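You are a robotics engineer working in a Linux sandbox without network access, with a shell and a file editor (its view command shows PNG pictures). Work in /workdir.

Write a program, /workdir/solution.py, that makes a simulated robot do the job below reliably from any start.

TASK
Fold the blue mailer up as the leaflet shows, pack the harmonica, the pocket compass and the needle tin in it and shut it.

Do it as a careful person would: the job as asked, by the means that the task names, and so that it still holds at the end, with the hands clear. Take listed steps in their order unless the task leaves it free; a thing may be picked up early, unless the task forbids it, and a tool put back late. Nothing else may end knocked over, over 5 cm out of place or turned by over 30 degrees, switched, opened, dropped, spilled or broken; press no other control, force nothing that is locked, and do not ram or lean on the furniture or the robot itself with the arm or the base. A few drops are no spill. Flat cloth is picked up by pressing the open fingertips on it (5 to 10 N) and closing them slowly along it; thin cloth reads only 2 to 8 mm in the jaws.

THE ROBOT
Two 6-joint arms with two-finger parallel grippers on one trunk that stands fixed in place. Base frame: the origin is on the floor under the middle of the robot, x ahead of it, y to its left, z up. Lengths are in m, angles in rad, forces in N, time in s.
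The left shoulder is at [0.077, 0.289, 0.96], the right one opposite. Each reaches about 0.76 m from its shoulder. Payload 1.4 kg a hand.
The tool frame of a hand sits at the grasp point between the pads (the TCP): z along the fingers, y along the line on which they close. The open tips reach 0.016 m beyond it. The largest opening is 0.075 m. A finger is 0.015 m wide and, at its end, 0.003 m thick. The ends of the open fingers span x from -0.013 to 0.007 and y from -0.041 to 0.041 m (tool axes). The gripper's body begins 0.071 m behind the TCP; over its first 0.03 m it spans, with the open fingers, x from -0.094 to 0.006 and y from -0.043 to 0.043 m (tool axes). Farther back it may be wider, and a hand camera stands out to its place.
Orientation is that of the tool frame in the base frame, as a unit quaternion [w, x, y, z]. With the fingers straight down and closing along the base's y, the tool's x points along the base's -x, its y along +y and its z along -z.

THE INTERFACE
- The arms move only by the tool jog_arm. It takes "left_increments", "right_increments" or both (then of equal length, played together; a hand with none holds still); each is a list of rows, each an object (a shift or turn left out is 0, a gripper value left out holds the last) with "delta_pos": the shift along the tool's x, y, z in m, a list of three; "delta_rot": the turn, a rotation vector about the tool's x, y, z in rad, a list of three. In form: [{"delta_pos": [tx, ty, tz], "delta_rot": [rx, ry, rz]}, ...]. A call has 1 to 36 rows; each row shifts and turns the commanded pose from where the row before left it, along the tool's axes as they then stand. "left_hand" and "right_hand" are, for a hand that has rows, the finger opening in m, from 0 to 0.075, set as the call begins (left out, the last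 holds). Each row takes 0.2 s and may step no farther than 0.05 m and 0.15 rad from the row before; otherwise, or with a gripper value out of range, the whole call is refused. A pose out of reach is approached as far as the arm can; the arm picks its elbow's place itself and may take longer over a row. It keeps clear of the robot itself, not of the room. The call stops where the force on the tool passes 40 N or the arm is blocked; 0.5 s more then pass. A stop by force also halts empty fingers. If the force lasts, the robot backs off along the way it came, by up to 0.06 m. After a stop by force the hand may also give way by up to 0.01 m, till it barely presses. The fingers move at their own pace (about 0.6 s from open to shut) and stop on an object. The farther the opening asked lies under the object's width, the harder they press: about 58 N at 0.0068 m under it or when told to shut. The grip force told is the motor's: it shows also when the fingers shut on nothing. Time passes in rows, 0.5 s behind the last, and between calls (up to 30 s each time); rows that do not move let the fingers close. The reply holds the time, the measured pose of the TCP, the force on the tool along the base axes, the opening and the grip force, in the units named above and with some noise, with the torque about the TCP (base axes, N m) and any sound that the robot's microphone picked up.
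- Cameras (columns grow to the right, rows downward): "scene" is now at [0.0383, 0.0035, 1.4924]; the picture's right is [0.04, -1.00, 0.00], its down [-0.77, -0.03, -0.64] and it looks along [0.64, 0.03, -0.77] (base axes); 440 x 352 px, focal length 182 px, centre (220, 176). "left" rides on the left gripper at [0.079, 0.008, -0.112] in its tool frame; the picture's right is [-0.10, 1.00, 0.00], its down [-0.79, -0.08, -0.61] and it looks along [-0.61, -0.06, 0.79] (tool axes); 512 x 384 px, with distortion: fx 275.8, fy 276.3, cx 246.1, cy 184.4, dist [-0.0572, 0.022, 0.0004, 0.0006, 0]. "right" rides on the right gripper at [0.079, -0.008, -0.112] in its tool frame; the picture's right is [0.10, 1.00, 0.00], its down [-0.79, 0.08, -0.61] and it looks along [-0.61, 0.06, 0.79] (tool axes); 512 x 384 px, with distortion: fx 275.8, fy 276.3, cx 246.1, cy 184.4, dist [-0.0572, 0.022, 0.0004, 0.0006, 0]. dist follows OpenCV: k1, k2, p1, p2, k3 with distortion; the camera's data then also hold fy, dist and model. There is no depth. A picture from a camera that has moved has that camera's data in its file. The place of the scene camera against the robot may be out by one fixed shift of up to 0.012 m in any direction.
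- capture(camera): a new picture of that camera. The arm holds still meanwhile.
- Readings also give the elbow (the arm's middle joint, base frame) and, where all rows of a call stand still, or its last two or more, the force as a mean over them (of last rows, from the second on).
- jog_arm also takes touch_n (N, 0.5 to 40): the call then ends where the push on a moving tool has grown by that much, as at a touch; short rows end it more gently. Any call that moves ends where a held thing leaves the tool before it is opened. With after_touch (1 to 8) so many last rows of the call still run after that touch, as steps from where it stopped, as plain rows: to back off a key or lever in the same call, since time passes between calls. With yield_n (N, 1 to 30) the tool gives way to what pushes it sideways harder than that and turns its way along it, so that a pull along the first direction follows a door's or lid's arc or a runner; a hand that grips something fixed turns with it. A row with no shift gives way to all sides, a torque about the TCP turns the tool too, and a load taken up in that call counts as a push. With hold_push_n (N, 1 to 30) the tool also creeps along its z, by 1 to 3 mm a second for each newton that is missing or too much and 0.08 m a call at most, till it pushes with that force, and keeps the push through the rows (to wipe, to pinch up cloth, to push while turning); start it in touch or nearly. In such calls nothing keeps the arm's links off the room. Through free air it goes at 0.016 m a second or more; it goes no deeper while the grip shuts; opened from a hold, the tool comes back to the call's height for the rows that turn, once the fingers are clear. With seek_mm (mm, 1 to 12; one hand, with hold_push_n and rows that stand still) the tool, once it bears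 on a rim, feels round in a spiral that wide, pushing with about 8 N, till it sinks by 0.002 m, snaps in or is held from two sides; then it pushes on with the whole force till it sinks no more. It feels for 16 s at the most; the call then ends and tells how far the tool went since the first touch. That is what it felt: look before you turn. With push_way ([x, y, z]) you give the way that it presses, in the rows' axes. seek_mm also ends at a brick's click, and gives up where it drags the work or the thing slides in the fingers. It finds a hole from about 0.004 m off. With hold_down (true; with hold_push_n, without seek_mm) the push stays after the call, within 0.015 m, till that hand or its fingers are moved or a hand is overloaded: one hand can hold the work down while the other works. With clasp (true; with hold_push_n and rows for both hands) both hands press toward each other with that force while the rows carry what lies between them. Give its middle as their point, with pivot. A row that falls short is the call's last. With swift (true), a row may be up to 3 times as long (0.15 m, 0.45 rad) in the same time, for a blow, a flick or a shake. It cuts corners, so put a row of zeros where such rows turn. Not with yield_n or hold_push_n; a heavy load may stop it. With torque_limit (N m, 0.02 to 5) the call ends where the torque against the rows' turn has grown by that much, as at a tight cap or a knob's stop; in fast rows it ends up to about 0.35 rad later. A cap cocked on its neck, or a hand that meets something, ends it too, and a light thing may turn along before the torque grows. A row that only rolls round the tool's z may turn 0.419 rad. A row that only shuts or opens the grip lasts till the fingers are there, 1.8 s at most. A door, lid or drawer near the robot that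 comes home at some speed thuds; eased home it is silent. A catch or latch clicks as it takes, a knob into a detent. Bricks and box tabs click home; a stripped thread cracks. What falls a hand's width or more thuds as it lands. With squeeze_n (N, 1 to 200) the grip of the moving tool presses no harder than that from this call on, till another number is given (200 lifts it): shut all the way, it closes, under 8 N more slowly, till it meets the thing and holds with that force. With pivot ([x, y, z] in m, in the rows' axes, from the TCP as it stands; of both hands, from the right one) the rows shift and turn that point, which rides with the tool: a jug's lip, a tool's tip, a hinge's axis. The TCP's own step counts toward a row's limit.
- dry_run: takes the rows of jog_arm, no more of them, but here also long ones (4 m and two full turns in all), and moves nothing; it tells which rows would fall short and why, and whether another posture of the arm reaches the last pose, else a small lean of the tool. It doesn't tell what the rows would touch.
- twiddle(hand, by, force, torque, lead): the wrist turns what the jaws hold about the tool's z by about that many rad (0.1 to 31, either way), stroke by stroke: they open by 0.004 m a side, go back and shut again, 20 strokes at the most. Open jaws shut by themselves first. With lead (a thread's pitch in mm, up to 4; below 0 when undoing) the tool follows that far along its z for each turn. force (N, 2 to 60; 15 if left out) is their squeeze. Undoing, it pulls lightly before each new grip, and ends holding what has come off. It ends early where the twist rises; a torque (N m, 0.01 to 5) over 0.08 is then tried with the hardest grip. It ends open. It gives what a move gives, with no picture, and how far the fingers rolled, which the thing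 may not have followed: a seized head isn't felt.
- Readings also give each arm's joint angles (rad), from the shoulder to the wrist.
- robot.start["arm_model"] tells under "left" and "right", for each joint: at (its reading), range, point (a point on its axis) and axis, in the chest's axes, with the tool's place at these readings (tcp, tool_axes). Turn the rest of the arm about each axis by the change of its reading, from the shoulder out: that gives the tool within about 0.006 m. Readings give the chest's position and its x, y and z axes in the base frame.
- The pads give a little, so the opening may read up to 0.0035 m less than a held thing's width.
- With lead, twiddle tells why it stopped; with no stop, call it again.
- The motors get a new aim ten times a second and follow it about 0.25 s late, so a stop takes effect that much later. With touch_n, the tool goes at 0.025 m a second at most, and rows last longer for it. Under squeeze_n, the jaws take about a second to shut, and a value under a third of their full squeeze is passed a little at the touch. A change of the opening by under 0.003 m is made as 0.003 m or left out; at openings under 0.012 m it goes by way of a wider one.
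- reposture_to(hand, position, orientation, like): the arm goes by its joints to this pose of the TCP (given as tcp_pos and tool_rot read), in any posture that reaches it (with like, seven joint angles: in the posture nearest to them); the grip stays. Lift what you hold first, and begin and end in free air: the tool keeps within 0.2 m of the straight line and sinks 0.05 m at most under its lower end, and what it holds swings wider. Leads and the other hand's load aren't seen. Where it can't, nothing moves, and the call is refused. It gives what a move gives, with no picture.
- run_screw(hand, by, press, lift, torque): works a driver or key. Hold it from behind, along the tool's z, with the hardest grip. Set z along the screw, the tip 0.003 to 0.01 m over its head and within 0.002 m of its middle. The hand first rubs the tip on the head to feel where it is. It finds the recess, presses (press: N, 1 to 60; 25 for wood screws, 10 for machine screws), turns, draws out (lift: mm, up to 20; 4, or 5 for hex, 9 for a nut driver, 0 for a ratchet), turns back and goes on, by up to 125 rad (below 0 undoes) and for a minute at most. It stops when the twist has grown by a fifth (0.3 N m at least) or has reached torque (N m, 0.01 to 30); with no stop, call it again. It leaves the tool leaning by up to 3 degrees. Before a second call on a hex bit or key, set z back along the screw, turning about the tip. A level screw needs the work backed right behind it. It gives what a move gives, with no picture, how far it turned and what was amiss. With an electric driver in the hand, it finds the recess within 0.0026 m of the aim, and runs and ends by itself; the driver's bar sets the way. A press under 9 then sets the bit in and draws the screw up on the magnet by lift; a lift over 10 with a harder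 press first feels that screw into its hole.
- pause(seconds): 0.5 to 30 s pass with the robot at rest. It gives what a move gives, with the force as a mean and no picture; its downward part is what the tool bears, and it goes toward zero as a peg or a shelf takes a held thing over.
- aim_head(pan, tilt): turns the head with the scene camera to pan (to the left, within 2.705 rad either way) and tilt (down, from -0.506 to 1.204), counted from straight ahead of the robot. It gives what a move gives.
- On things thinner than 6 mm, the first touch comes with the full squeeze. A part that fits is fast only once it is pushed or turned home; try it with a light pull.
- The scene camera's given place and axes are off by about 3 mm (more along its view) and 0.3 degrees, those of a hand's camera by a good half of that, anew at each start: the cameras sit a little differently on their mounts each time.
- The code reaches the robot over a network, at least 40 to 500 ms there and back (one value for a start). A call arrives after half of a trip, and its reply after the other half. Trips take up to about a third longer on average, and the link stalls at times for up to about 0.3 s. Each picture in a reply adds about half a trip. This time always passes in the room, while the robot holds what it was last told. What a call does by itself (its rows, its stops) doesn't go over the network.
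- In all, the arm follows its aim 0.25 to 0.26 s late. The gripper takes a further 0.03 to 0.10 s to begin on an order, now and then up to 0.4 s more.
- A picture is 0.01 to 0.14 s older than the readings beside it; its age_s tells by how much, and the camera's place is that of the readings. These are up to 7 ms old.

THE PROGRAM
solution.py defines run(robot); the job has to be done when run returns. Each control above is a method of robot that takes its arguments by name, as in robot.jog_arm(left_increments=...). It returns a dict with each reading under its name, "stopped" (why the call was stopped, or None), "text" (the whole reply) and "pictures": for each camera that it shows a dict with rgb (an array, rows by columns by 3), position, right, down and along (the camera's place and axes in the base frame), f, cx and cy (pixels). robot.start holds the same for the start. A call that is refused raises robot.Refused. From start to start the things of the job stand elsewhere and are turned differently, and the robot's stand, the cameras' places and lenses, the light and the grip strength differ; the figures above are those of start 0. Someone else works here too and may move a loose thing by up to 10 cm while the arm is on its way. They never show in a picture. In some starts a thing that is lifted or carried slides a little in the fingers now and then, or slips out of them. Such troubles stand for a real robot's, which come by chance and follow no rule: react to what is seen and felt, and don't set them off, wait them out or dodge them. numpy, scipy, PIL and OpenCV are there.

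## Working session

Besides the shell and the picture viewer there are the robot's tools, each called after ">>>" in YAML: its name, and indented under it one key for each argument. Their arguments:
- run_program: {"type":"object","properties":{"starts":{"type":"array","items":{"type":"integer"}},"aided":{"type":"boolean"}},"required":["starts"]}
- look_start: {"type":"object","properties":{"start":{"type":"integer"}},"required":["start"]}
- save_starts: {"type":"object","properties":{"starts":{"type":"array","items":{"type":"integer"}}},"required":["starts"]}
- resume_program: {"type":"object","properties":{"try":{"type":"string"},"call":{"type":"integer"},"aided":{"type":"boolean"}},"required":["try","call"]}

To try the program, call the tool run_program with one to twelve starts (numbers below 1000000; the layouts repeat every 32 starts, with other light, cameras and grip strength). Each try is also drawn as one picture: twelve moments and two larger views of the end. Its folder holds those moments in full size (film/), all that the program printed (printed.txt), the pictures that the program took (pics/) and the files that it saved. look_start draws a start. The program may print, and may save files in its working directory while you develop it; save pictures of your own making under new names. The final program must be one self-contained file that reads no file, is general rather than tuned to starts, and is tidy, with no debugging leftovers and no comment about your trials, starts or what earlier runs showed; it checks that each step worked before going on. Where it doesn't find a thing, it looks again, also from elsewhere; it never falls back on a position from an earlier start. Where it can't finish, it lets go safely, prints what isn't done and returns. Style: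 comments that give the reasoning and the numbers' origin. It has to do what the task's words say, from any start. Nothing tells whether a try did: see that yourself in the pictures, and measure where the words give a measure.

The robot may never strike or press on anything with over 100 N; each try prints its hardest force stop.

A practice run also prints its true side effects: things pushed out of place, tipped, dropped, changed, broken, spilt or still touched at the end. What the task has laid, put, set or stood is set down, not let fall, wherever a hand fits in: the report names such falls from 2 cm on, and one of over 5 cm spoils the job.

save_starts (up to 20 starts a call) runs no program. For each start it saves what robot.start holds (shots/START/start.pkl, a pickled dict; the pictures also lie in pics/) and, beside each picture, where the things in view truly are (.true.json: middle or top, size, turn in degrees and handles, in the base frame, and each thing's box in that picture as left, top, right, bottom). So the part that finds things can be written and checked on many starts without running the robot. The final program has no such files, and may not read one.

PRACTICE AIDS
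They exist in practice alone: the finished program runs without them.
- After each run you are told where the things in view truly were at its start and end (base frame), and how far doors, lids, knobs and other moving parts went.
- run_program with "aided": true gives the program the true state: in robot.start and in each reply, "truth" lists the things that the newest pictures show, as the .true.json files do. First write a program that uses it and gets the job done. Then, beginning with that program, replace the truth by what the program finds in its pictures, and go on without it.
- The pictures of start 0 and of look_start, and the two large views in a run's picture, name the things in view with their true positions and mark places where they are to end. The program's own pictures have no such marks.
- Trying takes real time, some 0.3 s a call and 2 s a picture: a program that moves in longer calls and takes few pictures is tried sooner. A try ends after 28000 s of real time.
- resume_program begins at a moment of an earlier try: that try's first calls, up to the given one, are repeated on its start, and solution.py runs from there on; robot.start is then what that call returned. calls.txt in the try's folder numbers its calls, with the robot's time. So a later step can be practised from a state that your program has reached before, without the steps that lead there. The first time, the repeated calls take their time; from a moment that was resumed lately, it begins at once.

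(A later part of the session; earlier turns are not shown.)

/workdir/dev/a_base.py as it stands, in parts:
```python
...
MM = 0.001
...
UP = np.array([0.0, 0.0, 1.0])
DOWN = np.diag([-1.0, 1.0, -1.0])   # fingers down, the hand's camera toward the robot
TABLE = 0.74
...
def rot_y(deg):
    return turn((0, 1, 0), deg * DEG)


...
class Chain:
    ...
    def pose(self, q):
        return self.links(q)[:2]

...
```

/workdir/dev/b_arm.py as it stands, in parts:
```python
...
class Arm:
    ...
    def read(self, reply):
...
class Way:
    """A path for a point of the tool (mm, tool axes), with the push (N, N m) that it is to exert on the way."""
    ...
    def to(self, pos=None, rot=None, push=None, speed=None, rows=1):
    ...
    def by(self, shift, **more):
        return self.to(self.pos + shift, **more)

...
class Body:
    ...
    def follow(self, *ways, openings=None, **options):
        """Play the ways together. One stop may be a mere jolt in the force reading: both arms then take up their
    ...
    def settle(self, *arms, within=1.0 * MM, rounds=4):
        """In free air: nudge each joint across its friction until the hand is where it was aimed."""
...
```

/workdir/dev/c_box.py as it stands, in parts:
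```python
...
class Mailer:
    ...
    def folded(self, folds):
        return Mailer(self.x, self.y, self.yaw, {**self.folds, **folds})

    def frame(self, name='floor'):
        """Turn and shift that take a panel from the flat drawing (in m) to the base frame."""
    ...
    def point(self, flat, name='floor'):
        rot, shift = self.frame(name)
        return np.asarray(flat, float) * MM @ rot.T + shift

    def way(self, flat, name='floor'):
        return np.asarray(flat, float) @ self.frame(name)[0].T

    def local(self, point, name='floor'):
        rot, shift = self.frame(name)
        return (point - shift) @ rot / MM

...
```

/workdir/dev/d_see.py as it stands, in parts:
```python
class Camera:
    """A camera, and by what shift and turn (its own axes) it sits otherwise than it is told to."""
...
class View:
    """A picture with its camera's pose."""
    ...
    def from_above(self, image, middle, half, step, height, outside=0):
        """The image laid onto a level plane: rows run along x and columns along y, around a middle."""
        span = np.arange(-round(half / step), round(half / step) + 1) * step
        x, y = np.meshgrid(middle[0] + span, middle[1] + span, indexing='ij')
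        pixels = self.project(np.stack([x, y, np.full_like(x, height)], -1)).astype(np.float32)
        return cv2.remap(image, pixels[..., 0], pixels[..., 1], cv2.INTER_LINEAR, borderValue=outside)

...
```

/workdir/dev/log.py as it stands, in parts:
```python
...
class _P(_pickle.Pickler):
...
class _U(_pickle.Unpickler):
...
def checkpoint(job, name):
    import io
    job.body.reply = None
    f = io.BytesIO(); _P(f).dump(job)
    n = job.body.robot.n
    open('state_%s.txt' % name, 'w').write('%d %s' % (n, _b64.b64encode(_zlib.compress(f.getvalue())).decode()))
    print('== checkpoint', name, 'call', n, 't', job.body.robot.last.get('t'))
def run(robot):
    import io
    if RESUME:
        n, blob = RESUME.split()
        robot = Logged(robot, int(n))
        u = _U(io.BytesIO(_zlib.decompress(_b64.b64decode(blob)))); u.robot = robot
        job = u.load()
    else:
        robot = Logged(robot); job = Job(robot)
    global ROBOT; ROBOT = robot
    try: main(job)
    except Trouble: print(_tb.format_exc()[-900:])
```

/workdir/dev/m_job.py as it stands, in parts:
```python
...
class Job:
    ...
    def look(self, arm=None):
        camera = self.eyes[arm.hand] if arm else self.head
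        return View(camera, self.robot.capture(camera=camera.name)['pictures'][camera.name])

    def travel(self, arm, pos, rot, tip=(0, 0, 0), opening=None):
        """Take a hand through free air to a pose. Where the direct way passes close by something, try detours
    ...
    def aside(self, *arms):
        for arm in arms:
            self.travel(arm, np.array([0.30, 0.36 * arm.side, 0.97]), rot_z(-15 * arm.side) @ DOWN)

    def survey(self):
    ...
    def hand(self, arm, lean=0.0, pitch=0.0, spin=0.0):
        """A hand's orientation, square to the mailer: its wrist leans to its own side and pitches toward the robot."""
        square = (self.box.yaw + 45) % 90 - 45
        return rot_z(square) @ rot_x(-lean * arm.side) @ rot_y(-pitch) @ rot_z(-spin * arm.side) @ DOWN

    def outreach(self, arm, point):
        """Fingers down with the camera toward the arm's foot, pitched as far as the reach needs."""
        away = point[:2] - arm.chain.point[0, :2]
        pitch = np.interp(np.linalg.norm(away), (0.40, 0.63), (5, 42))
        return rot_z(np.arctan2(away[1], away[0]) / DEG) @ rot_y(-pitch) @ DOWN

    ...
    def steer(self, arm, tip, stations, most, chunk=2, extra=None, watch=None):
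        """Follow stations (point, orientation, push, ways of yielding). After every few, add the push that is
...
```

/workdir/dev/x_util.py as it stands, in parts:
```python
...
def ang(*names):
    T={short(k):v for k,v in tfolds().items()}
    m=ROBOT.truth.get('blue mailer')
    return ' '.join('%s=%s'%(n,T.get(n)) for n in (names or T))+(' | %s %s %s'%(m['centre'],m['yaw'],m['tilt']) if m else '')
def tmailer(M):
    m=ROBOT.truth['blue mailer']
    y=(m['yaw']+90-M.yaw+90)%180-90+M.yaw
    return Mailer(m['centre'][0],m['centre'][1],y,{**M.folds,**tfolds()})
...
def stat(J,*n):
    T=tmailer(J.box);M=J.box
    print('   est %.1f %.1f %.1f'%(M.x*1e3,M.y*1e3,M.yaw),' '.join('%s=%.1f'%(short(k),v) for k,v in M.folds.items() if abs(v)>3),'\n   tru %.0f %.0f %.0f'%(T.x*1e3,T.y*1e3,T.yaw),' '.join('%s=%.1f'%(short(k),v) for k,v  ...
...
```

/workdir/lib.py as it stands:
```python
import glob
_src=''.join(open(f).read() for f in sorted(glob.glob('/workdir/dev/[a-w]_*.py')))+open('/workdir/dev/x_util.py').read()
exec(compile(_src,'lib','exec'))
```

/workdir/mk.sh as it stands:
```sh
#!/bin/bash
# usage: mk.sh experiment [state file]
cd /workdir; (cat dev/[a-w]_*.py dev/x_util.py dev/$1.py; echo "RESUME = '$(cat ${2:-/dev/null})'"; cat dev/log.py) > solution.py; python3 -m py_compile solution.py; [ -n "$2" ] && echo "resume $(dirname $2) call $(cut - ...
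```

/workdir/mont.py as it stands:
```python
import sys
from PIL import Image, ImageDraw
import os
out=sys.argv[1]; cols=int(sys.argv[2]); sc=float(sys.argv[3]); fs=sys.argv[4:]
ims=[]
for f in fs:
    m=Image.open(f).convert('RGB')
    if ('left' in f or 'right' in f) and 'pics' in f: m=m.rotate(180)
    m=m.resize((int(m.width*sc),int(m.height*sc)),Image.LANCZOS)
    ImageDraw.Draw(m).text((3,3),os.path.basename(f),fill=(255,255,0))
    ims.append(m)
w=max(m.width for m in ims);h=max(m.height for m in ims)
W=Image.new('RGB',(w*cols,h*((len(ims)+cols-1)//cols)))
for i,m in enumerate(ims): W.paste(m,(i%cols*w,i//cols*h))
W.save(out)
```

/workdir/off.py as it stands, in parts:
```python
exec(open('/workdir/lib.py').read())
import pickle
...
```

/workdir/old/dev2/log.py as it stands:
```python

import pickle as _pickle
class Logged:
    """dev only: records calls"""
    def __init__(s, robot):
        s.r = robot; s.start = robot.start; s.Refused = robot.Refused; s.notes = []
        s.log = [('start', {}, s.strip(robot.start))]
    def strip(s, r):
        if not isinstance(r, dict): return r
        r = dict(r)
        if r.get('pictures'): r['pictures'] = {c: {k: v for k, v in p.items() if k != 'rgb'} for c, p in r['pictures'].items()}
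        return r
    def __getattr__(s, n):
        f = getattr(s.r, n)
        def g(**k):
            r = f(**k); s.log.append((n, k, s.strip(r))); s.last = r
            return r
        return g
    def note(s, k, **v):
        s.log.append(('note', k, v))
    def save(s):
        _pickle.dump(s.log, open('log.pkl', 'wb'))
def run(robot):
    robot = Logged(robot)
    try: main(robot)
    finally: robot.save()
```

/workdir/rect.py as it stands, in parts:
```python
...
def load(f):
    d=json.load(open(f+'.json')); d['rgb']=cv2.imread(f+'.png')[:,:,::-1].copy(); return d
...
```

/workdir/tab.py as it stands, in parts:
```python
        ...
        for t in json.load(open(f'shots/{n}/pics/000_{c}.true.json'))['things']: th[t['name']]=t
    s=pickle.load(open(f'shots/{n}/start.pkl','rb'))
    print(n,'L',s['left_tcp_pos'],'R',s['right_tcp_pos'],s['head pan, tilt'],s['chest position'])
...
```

```bash
cd /workdir && cat > dev/e22.py <<'E'
def main(J):
    L,R=J.arms;B=J.body;name='tuck flap';chain=('lid',name)
    N=('bw','l','tf');tip=(3,-1,15)
    J.look(R);box=J.box=tmailer(J.box)
    def w(i):
        J.look(R);print(ang(*N),[(box.local(a.pose(tip=a.tip)[0])[::2].round(),(box.frame()[0].T@a.push[:3])[::2]) for a in(R,)])
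    B.follow(Way(R,tip).by(box.way((-0.03,0,0.02)),push=np.zeros(3),speed=0.005).to(box.point((-60,0,140)),speed=0.01));w(0)
    def top(a):
        b=box.folded({'lid':a});n=b.way(UP,'lid')
        return b.point((200,0,0),'lid'),J.hand(R,40,10),2*n,[n,b.way((1,0,0),'lid')]
    B.follow(Way(R,tip).to(top(48)[0],top(48)[1],speed=0.01));w(0)
    e=J.steer(R,tip,[top(a) for a in np.arange(50,70,2)],(6,2),watch=w)
    B.follow(Way(L,L.tip/MM).by(box.way((0.05,0,0.05)),push=np.zeros(3),speed=0.008));w(0)
    e=J.steer(R,tip,[top(a) for a in np.r_[np.arange(70,92,2),92,92,92]],(8,2),extra=e,watch=w)
    checkpoint(J,'down')
    J.robot.pause(seconds=15);w(0)
    B.follow(Way(R,tip).by(0.06*UP,push=np.zeros(3),speed=0.004));w(0);J.robot.pause(seconds=10);w(0);J.robot.pause(seconds=30);w(0)
    J.aside(L,R);J.look(None)
E
./mk.sh e22 runs/056_start24/state_in.txt
```

```text
resume runs/056_start24 call 868
```

>>> resume_program:
  try: "runs/056_start24"
  call: 868
  aided: true

```text
start 24: the program ran to its end; ended at 1351 s after 42 calls; force stops 0; side effects: none; picture: runs/057_start24/film.png
truly, at the start (base frame, m): blue mailer middle [0.516, 0.025, 0.741], turned 5.0 degrees; harmonica middle [0.409, -0.269, 0.748], turned -166.0 degrees; blue mailer inside top [0.515, 0.029, 0.743], turned 5.0 degrees; pocket compass middle [0.431, -0.373, 0.748], turned -74.0 degrees; needle tin middle [0.592, 0.411, 0.748], turned -175.0 degrees; blue mailer left front ear middle [0.416, -0.067, 0.741], turned to -0.0 degrees (shut 90.0, open 0.0); blue mailer left inner wall middle [0.328, 0.007, 0.741], turned to -0.0 degrees (shut 90.0, open 0.0); blue mailer left wall top middle [0.362, 0.01, 0.741], turned to -0.0 degrees (shut 90.0, open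 0.0); blue mailer left outer wall middle [0.396, 0.013, 0.741], turned to -0.0 degrees (shut 90.0, open 0.0); blue mailer front wall middle [0.524, -0.058, 0.741], turned to 0.0 degrees (shut 90.0, open 0.0); blue mailer left back ear middle [0.401, 0.096, 0.741], turned to 0.0 degrees (shut 90.0, open 0.0); blue mailer left lid wing middle [0.401, 0.179, 0.741], turned to 0.0 degrees (shut 90.0, open 0.0); blue mailer back wall middle [0.508, 0.107, 0.741], turned to -0.0 degrees (shut 90.0, open 0.0); blue mailer lid middle [0.5, 0.188, 0.741], turned to -0.0 degrees (shut 90.0, open 0.0); blue mailer right front ear middle [0.63, -0.047, 0.741], turned to -0.0 degrees (shut 90.0, open 0.0); blue mailer tuck flap middle [0.493, 0.266, 0.741], turned to -0.0 degrees (shut 90.0, open 0.0)
truly, at the end (base frame, m): blue mailer middle [0.424, -0.008, 0.741], turned -1.0 degrees; copper shield can middle [0.405, -0.57, 0.773], turned -90.0 degrees; silvered amplifier tube middle [0.527, -0.582, 0.79], turned -90.0 degrees; copper shield can middle [0.405, -0.66, 0.773], turned -90.0 degrees; blue mailer front wall middle [0.423, -0.06, 0.773], turned to 89.2 degrees (shut 90.0, open 0.0); blue mailer left front ear middle [0.339, -0.036, 0.772], turned to 89.5 degrees (shut 90.0, open 0.0); blue mailer tuck flap middle [0.423, -0.057, 0.772], turned to 88.1 degrees (shut 90.0, open 0.0); blue mailer left wall top middle [0.339, -0.006, 0.805], turned to 81.3 degrees (shut 90.0, open 0.0); silvered amplifier tube middle [0.593, -0.549, 0.79], turned -90.0 degrees; blue mailer back wall middle [0.425, 0.043, 0.773], turned to 91.2 degrees (shut 90.0, open 0.0); blue mailer left lid wing middle [0.347, -0.005, 0.779], turned to 89.1 degrees (shut 90.0, open 0.0); blue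 mailer left inner wall middle [0.343, -0.007, 0.775], turned to 98.0 degrees (shut 90.0, open 0.0); blue mailer left outer wall middle [0.336, -0.006, 0.773], turned to 89.6 degrees (shut 90.0, open 0.0); blue mailer lid middle [0.424, -0.008, 0.802], turned to 91.5 degrees (shut 90.0, open 0.0); amber detector tube middle [0.527, -0.648, 0.79], turned -90.0 degrees; tube holder middle [0.56, -0.615, 0.748], turned -90.0 degrees
truly, parts that move: blue mailer left front ear turns from 90 (shut) to 0 (open) degrees: -0 at the start, -0 to 89.5 on the way, 89.5 at the end; blue mailer left inner wall turns from 90 (shut) to 0 (open) degrees: -0 at the start, -0 to 98 on the way, 98 at the end; blue mailer left wall top turns from 90 (shut) to 0 (open) degrees: -0 at the start, -0 to 81.3 on the way, 81.3 at the end; blue mailer left outer wall turns from 90 (shut) to 0 (open) degrees: -0 at the start, -0 to 89.6 on the way, 89.6 at the end; blue mailer front wall turns from 90 (shut) to 0 (open) degrees: 0 at the start, 0 to 90.3 on the way, 89.2 at the end; blue mailer left back ear turns from 90 (shut) to 0 (open) degrees: 0 at the start, 0 to 0 on the way, 0 at the end; blue mailer left lid wing turns from 90 (shut) to 0 (open) degrees: 0 at the start, 0 to 89.1 on the way, 89.1 at the end; blue mailer back wall turns from 90 (shut) to 0 (open) degrees: -0 at the start, -0 to 91.2 on the way, 91.2 at the end
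bw=91.2 l=57.7 tf=107.2 | [0.424, -0.007, 0.741] -1.0 0 [(array([-59., 139.]), array([0., 0.]))]
bw=91.2 l=57.7 tf=107.1 | [0.424, -0.007, 0.741] -1.0 0 [(array([-10., 123.]), array([0., 0.]))]
bw=91.2 l=57.7 tf=107.1 | [0.424, -0.008, 0.741] -1.0 0 [(array([-22., 110.]), array([-1.2, -1.6]))]
bw=91.2 l=57.7 tf=107.1 | [0.424, -0.008, 0.741] -1.0 0 [(array([-22., 109.]), array([-1. , -0.7]))]
bw=91.2 l=57.7 tf=107.1 | [0.424, -0.008, 0.741] -1.0 0 [(array([-23., 109.]), array([-1. , -0.3]))]
bw=91.2 l=58.8 tf=106.8 | [0.424, -0.008, 0.741] -1.0 0 [(array([-23., 107.]), array([-1.2, -0.6]))]
bw=91.2 l=63.1 tf=106.1 | [0.424, -0.008, 0.741] -1.0 0 [(array([-26., 101.]), array([-1.4, -1.4]))]
bw=91.2 l=63.7 tf=106.0 | [0.424, -0.008, 0.741] -1.0 0 [(array([-27., 100.]), array([-1.4, -1.4]))]
bw=91.2 l=72.6 tf=102.8 | [0.424, -0.008, 0.741] -1.0 0 [(array([-31.,  89.]), array([-1.4, -2.4]))]
bw=91.2 l=76.1 tf=100.9 | [0.424, -0.008, 0.741] -1.0 0 [(array([-33.,  84.]), array([-1.5, -2.1]))]
bw=91.2 l=81.0 tf=97.6 | [0.424, -0.008, 0.741] -1.0 0 [(array([-34.,  77.]), array([-1.6, -2.1]))]
bw=91.2 l=84.8 tf=94.6 | [0.424, -0.008, 0.741] -1.0 0 [(array([-36.,  72.]), array([-1.8, -1.8]))]
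bw=91.2 l=89.7 tf=90.0 | [0.424, -0.008, 0.741] -1.0 0 [(array([-37.,  65.]), array([-1.5, -2. ]))]
bw=91.2 l=91.5 tf=88.1 | [0.424, -0.008, 0.741] -1.0 0 [(array([-36.,  62.]), array([-1.2, -1.9]))]
bw=91.2 l=91.5 tf=88.1 | [0.424, -0.008, 0.741] -1.0 0 [(array([-36.,  62.]), array([-0.7, -2.5]))]
== checkpoint down call 899 t None
bw=91.2 l=91.5 tf=88.1 | [0.424, -0.008, 0.741] -1.0 0 [(array([-36.,  62.]), array([-0.7, -2.5]))]
bw=91.2 l=91.5 tf=88.1 | [0.424, -0.008, 0.741] -1.0 0 [(array([-37., 117.]), array([0., 0.]))]
bw=91.2 l=91.5 tf=88.1 | [0.424, -0.008, 0.741] -1.0 0 [(array([-37., 117.]), array([0., 0.]))]
bw=91.2 l=91.5 tf=88.1 | [0.424, -0.008, 0.741] -1.0 0 [(array([-37., 117.]), array([0., 0.]))]
```

View /workdir/runs/057_start24/film.png

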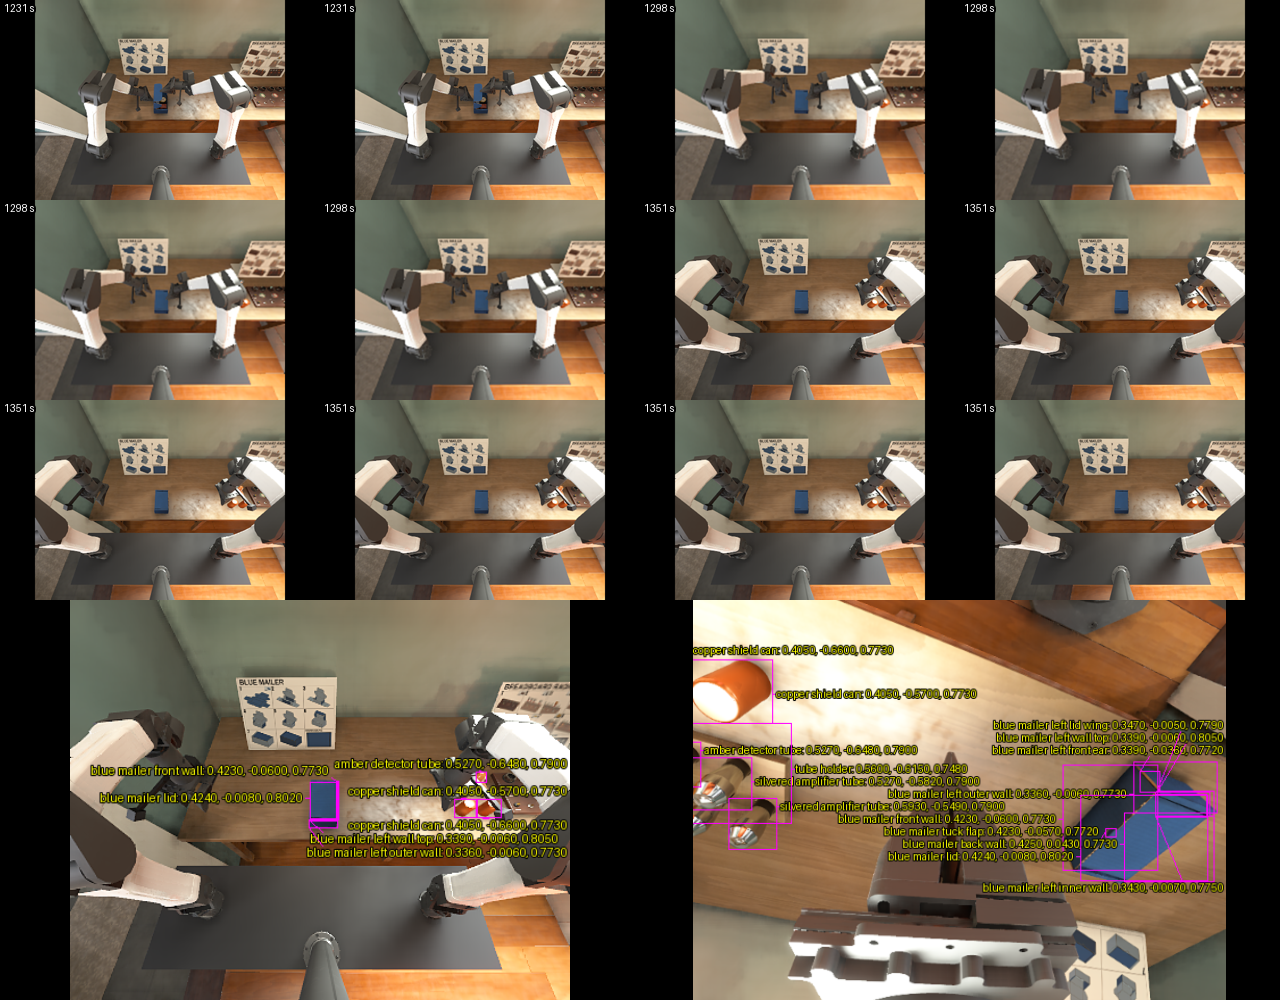

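```bash
cd /workdir; cp -r dev old/dev3; ls runs/057_start24/pics | grep png | tail -25 | tr '\n' ' '
```

```text
946_right.png 947_right.png 949_right.png 951_right.png 953_right.png 955_right.png 957_right.png 959_right.png 961_right.png 963_right.png 965_right.png 967_right.png 969_right.png 971_right.png 973_right.png 975_right.png 977_right.png 980_right.png 982_right.png 984_right.png 986_right.png 989_scene.png 
```

```bash
cd /workdir && ls runs/044_start24/pics/*png | tr '\n' ' ' | sed 's#runs/044_start24/pics/##g'; ls runs/053_start24/pics/*png | tr '\n' ' ' | sed 's#runs/053_start24/pics/##g'; python3 mont.py v/a.png 3 1.0 $(ls runs/044_start24/pics/*png | sed -n '2p;9p;12p;20p') $(ls runs/053_start24/pics/*png | sed -n '10p;24p')
```

```text
333_left.png 334_left.png 364_right.png 372_right.png 376_right.png 381_right.png 385_right.png 389_right.png 399_right.png 400_scene.png 405_scene.png 416_right.png 446_left.png 454_left.png 458_left.png 462_left.png 466_left.png 470_left.png 480_left.png 481_scene.png 486_scene.png 499_left.png 500_scene.png 765_scene.png 782_left.png 785_left.png 788_left.png 791_left.png 794_left.png 797_left.png 800_left.png 803_left.png 813_left.png 814_scene.png 819_scene.png 831_left.png 832_scene.png 840_right.png 843_right.png 846_right.png 849_right.png 852_right.png 855_right.png 858_right.png 861_right.png 870_right.png 871_scene.png 883_scene.png 
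```

View /workdir/v/a.png

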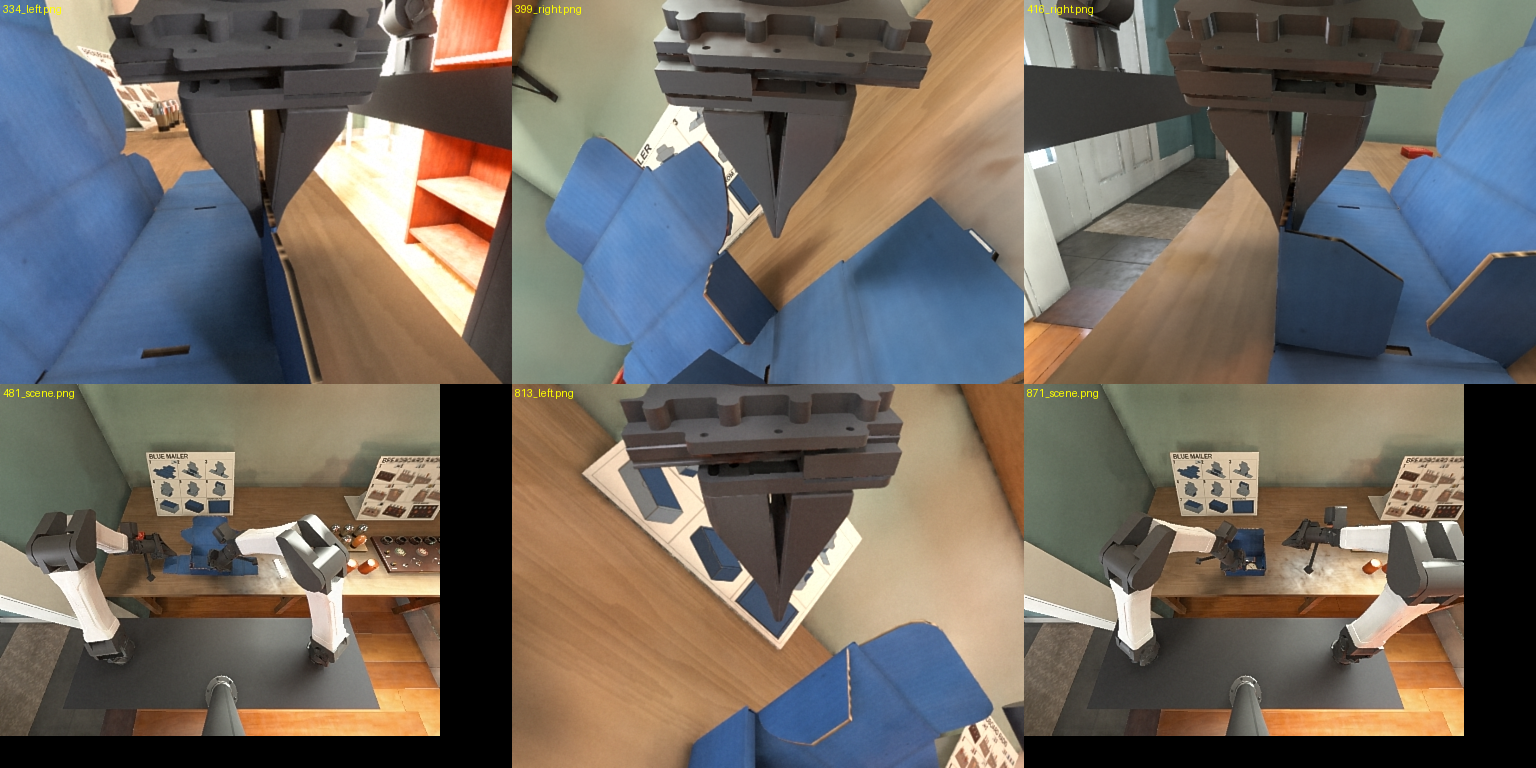

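```bash
cd /workdir && python3 - <<'E'
import cv2,numpy as np,glob
fs=[(sorted(glob.glob('runs/020_start24/pics/*left.png'))[5],),(sorted(glob.glob('runs/020_start24/pics/*left.png'))[3],),('runs/044_start24/pics/399_right.png',)]
rows=[]
for f, in fs:
    im=cv2.imread(f);b,g,r=np.moveaxis(im.astype(np.float32),2,0);bl=(b-r)/(b+r+20)
    bl=np.clip(bl/0.8+.5,0,1)*255
    a=np.hstack([im[150:],cv2.cvtColor(bl.astype(np.uint8),cv2.COLOR_GRAY2BGR)[150:]])
    rows.append(cv2.resize(a,None,fx=1.6,fy=1.6,interpolation=cv2.INTER_CUBIC))
cv2.imwrite('v/a.png',np.vstack(rows))
E
```

```text
(no output)
```

View /workdir/v/a.png

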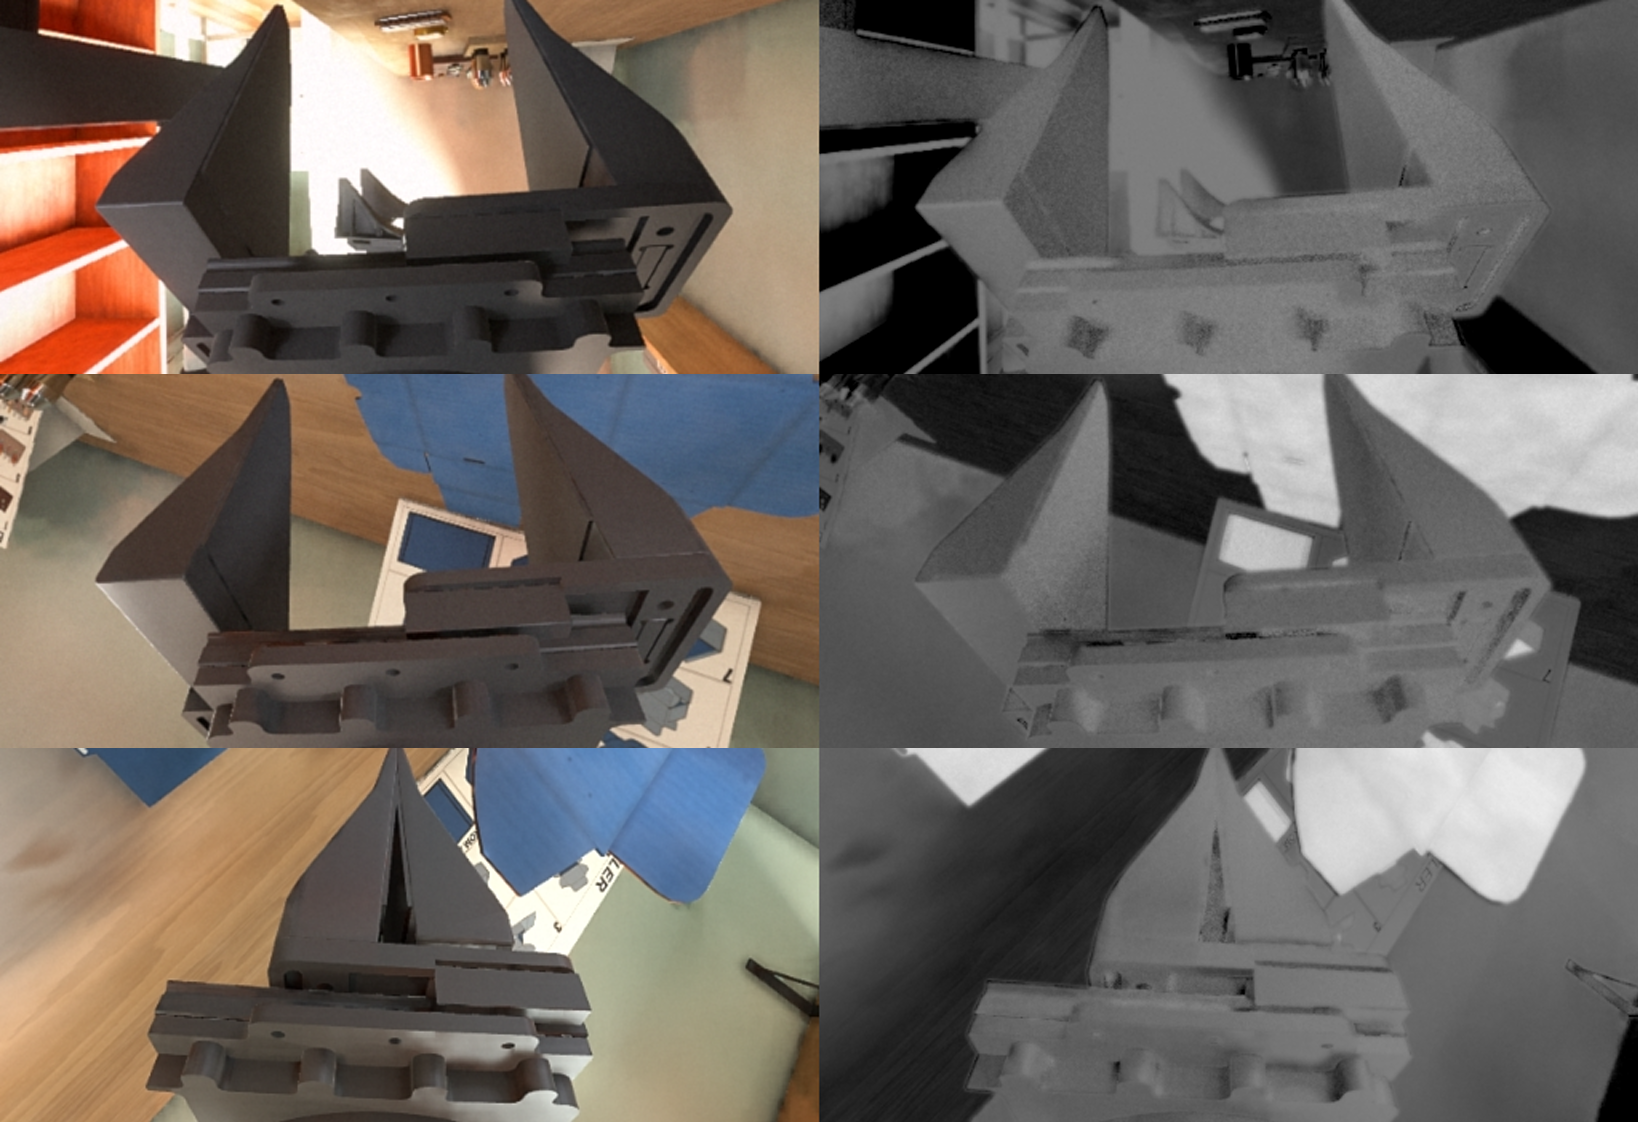

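```bash
cd /workdir && python3 - <<'E'
import cv2,numpy as np,glob
fs=[(sorted(glob.glob('runs/020_start24/pics/*left.png'))[5],),(sorted(glob.glob('runs/020_start24/pics/*left.png'))[1],),('runs/044_start24/pics/399_right.png',)]
rows=[]
for f, in fs:
    im=cv2.imread(f)[::-1,::-1];b,g,r=np.moveaxis(im.astype(np.float32),2,0);bl=(b-r)/(b+r+20)
    bl=np.clip(bl/0.8+.5,0,1)*255
    a=np.hstack([im[190:],cv2.cvtColor(bl.astype(np.uint8),cv2.COLOR_GRAY2BGR)[190:]])
    rows.append(cv2.resize(a,None,fx=1.6,fy=1.6,interpolation=cv2.INTER_CUBIC))
cv2.imwrite('v/a.png',np.vstack(rows))
E
```

```text
(no output)
```

View /workdir/v/a.png

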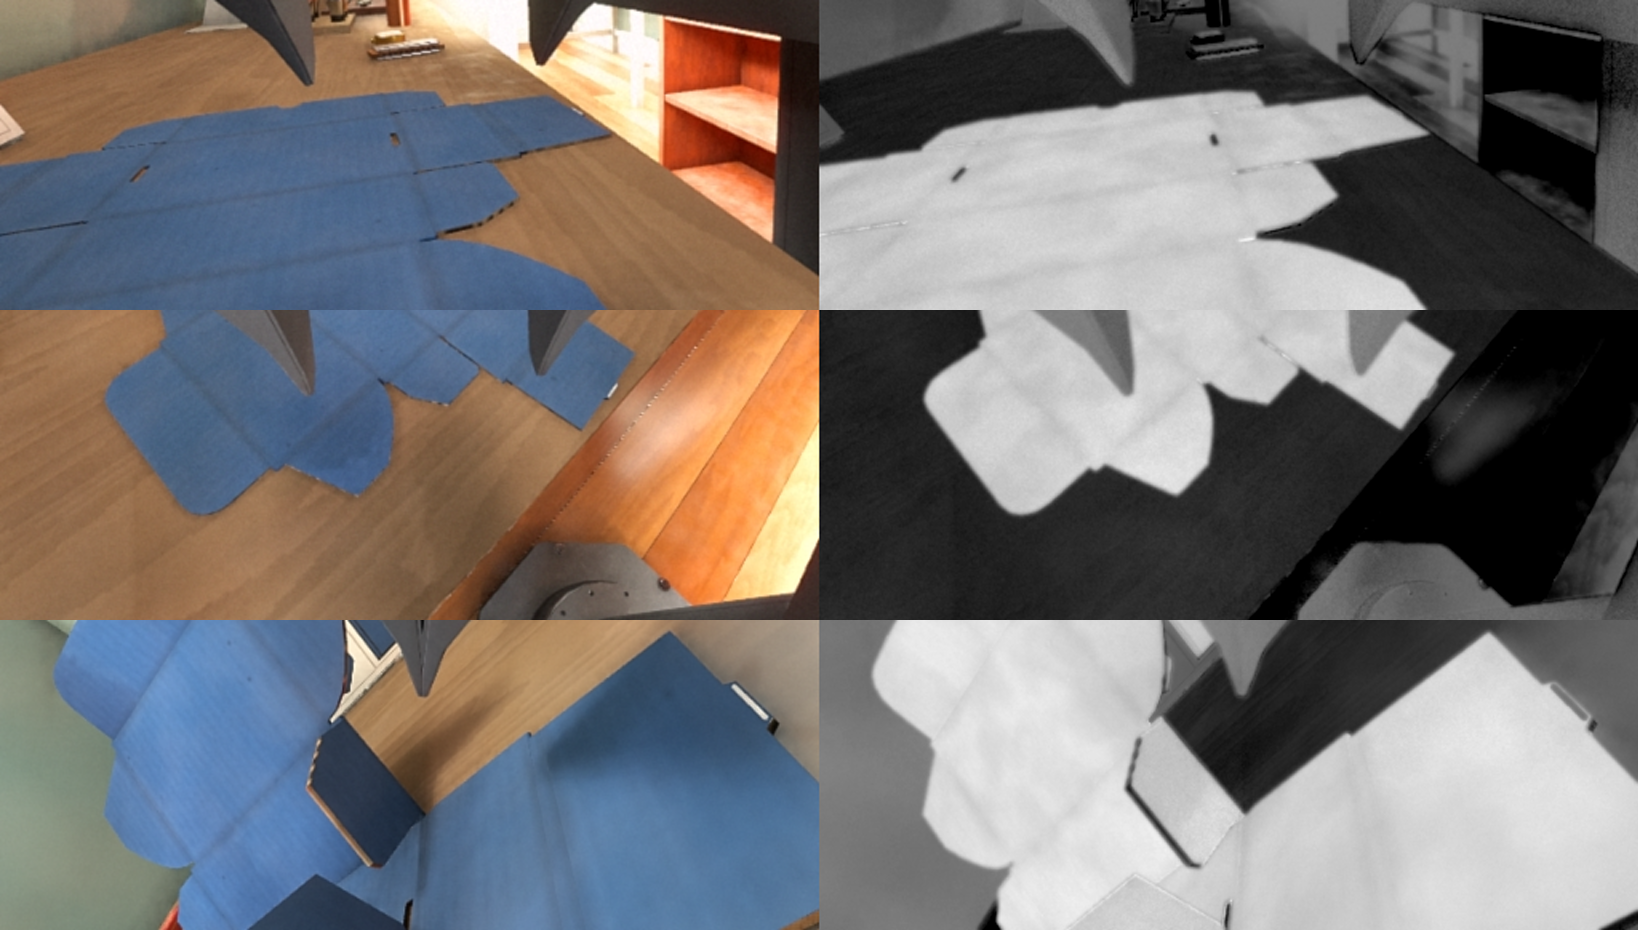

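```bash
cd /workdir && cat > room.py <<'E'
exec(open('/workdir/lib.py').read())
import pickle,sys
ims=[]
for n in map(int,sys.argv[1:]):
    s=pickle.load(open(f'shots/{n}/start.pkl','rb'))
    v=View(Camera(s,'scene'),s['pictures']['scene'])
    im=v.from_above(v.rgb,(0.5,0),0.8,0.004,TABLE)[::-1,::-1,::-1].copy()
    def P(x,y): return int((0.8-y)/0.004),int((1.3-x)/0.004)
    for y in(-0.6,-0.4,-0.2,0,0.2,0.4,0.6): cv2.line(im,P(0,y),P(1,y),(0,255,255),1)
    for x in(0.2,0.4,0.6,0.8): cv2.line(im,P(x,-.8),P(x,.8),(0,255,255),1)
    im=im[75:300];cv2.putText(im,str(n),(5,20),0,.7,(0,0,255),2);ims.append(im)
cv2.imwrite('v/a.png',np.vstack([np.hstack(ims[i:i+4]) for i in range(0,len(ims),4)]))
E
python3 room.py 2 16 13 1 23 25 15 7 4 26 22 24 6 30 21 14
```

```text
(no output)
```

View /workdir/v/a.png

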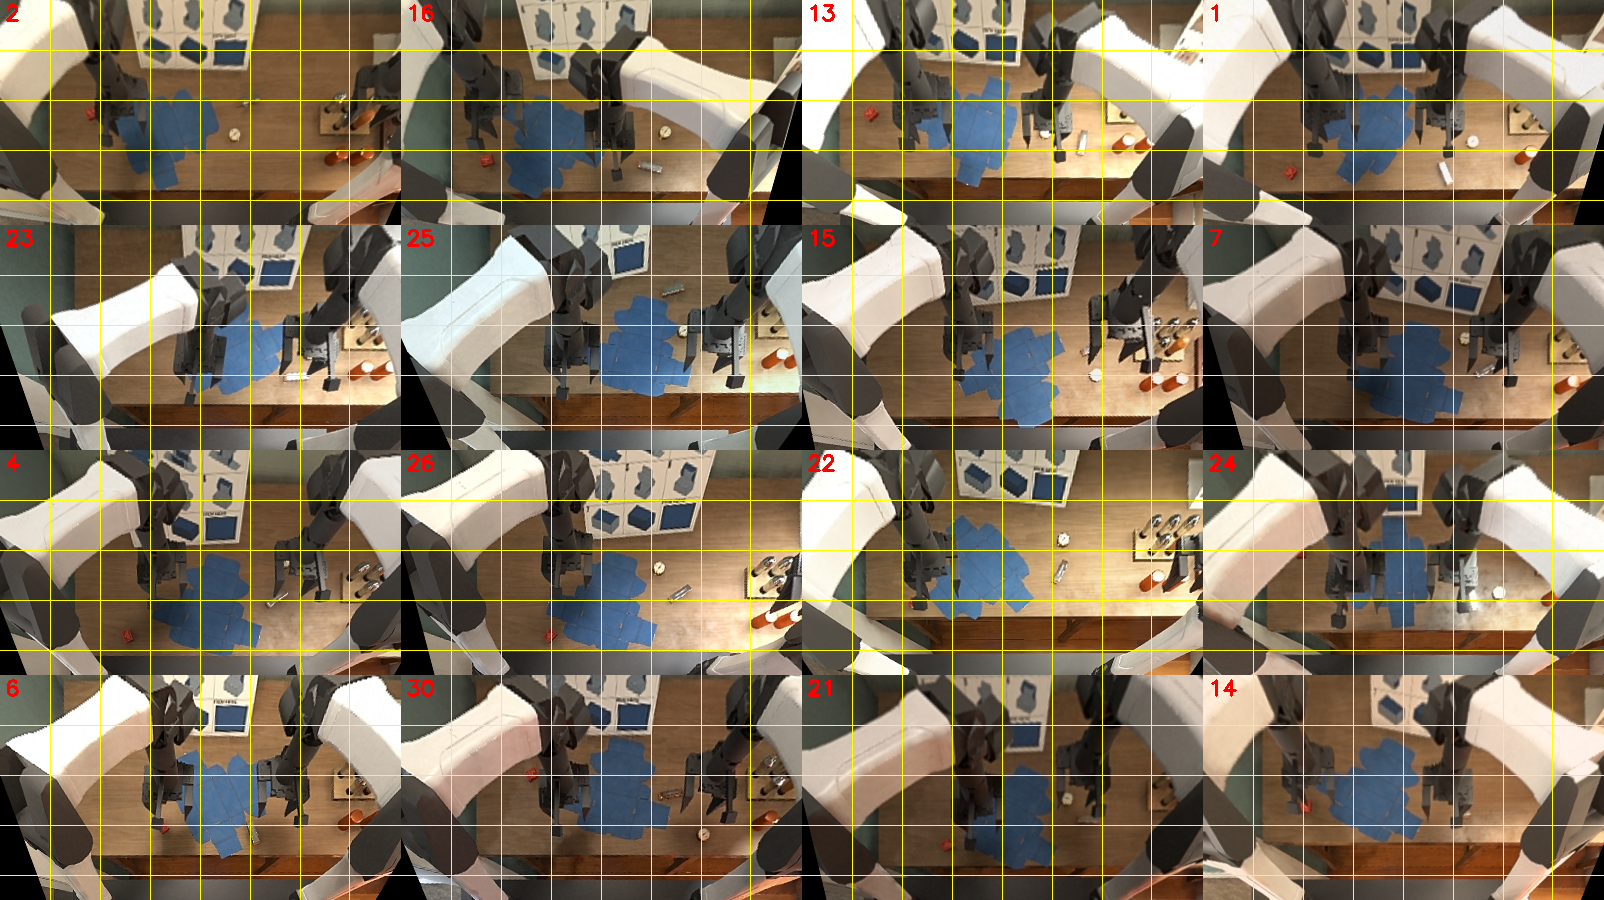

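```bash
cd /workdir && python3 mont.py v/a.png 2 1.8 shots/25/pics/000_scene.png shots/13/pics/000_scene.png; python3 - <<'E'
import json
for n in(25,13): 
    d=json.load(open(f'/workdir/shots/{n}/pics/000_scene.json'));print(d)
E
```

```text
{'position': [0.0331, -0.0081, 1.4864], 'right': [-0.1028, -0.9947, 0.0], 'down': [-0.8101, 0.0837, -0.5802], 'along': [0.5771, -0.0597, -0.8145], 'f': 220.4, 'cx': 220.0, 'cy': 176.0, 'age_s': 0.045}
{'position': [0.0271, 0.0033, 1.4797], 'right': [0.0442, -0.999, 0.0], 'down': [-0.8614, -0.0381, -0.5065], 'along': [0.506, 0.0224, -0.8622], 'f': 175.2, 'cx': 220.0, 'cy': 176.0, 'age_s': 0.037}
```

View /workdir/v/a.png

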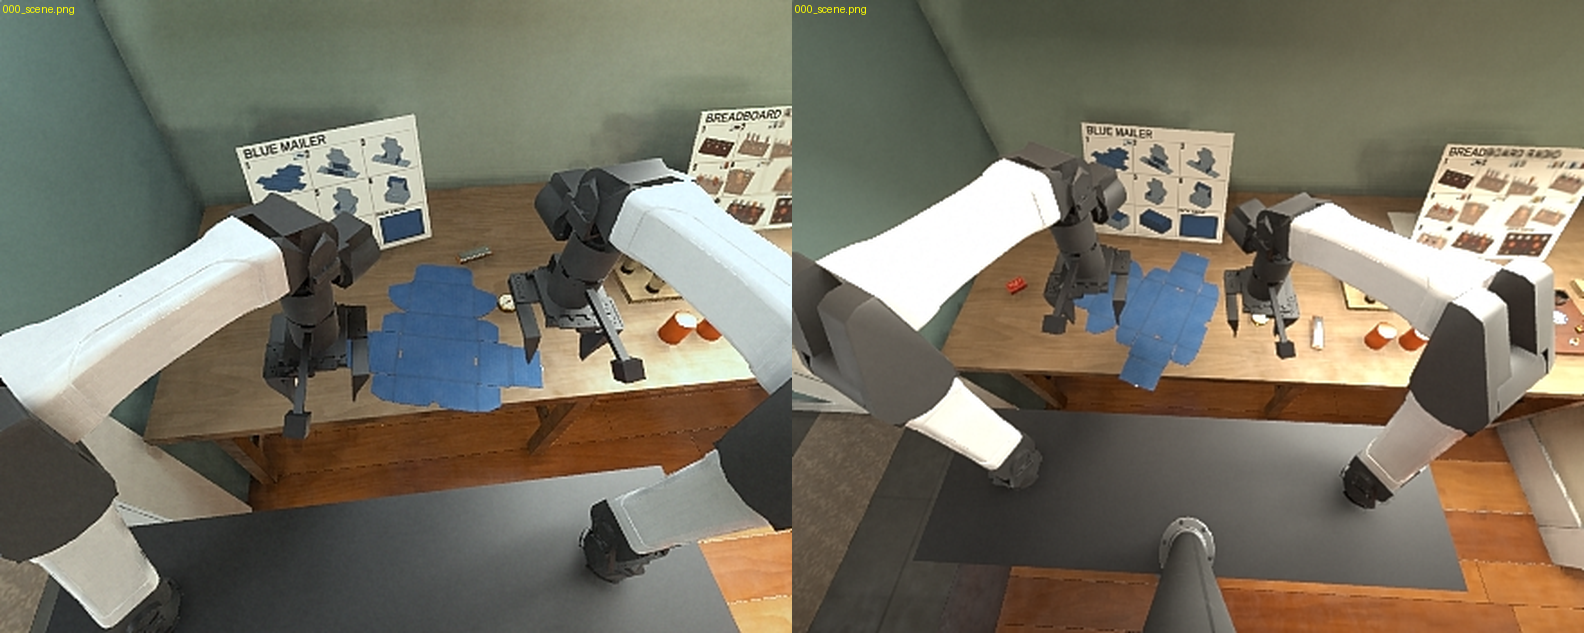

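```bash
cd /workdir && df -h . | tail -1; du -sh runs; python3 - <<'E'
s=open('dev/log.py').read()
s=s.replace("def run(robot):",'''def keep(name,obj):
    import io
    f=io.BytesIO();_P(f).dump(obj);open(name+'.pk','wb').write(f.getvalue())
def load(path):
    import io
    u=_U(io.BytesIO(open(path,'rb').read()));u.robot=None;return u.load()
def _gs(s):
    d=dict(s.__dict__);d['rgb']=cv2.imencode('.png',s.rgb)[1];d.pop('blueness',None);return d
def _ss(s,d):
    s.__dict__.update(d);s.rgb=cv2.imdecode(d['rgb'],1)
    red, _, blue = np.moveaxis(s.rgb.astype(np.float32), 2, 0);s.blueness = (blue - red) / (blue + red + 20)
View.__getstate__=_gs;View.__setstate__=_ss
def run(robot):''')
open('dev/log.py','w').write(s)
s=open('lib.py').read()
s=s.replace("open('/workdir/dev/x_util.py').read()","open('/workdir/dev/x_util.py').read()+open('/workdir/dev/log.py').read()")
open('lib.py','w').write(s)
E
cat > dev/e23.py <<'E'
def main(J):
    views=J.survey();B=J.body;stat(J);more=[]
    for a in J.arms:
        for x,y,z,p in((0.30,0.30,1.0,0),(0.42,0.27,1.0,12),(0.34,0.36,0.92,5)):
            J.travel(a,np.array([x,y*a.side,z]),rot_y(-p)@DOWN);B.settle(a,within=3*MM,rounds=1);more.append(J.look(a))
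    J.aside(*J.arms)
    for n,t in list(ROBOT.truth.items()):
        if n in('harmonica','pocket compass','needle tin'):
            a=J.left if t['centre'][1]>0 else J.right;p=np.array(t['centre']);rot=J.outreach(a,p)
            try:
                J.travel(a,p+0.10*UP-0.02*rot[:,0],rot);B.settle(a,within=3*MM,rounds=1);more.append(J.look(a));more[-1].tag=n
            except Trouble as e: print(e)
    keep('survey',dict(views=views,more=more,truth=ROBOT.truth,box=J.box))
E
./mk.sh e23
```

```text
/dev/vda        252G  2.0G   80G   3% /
547M	runs
```

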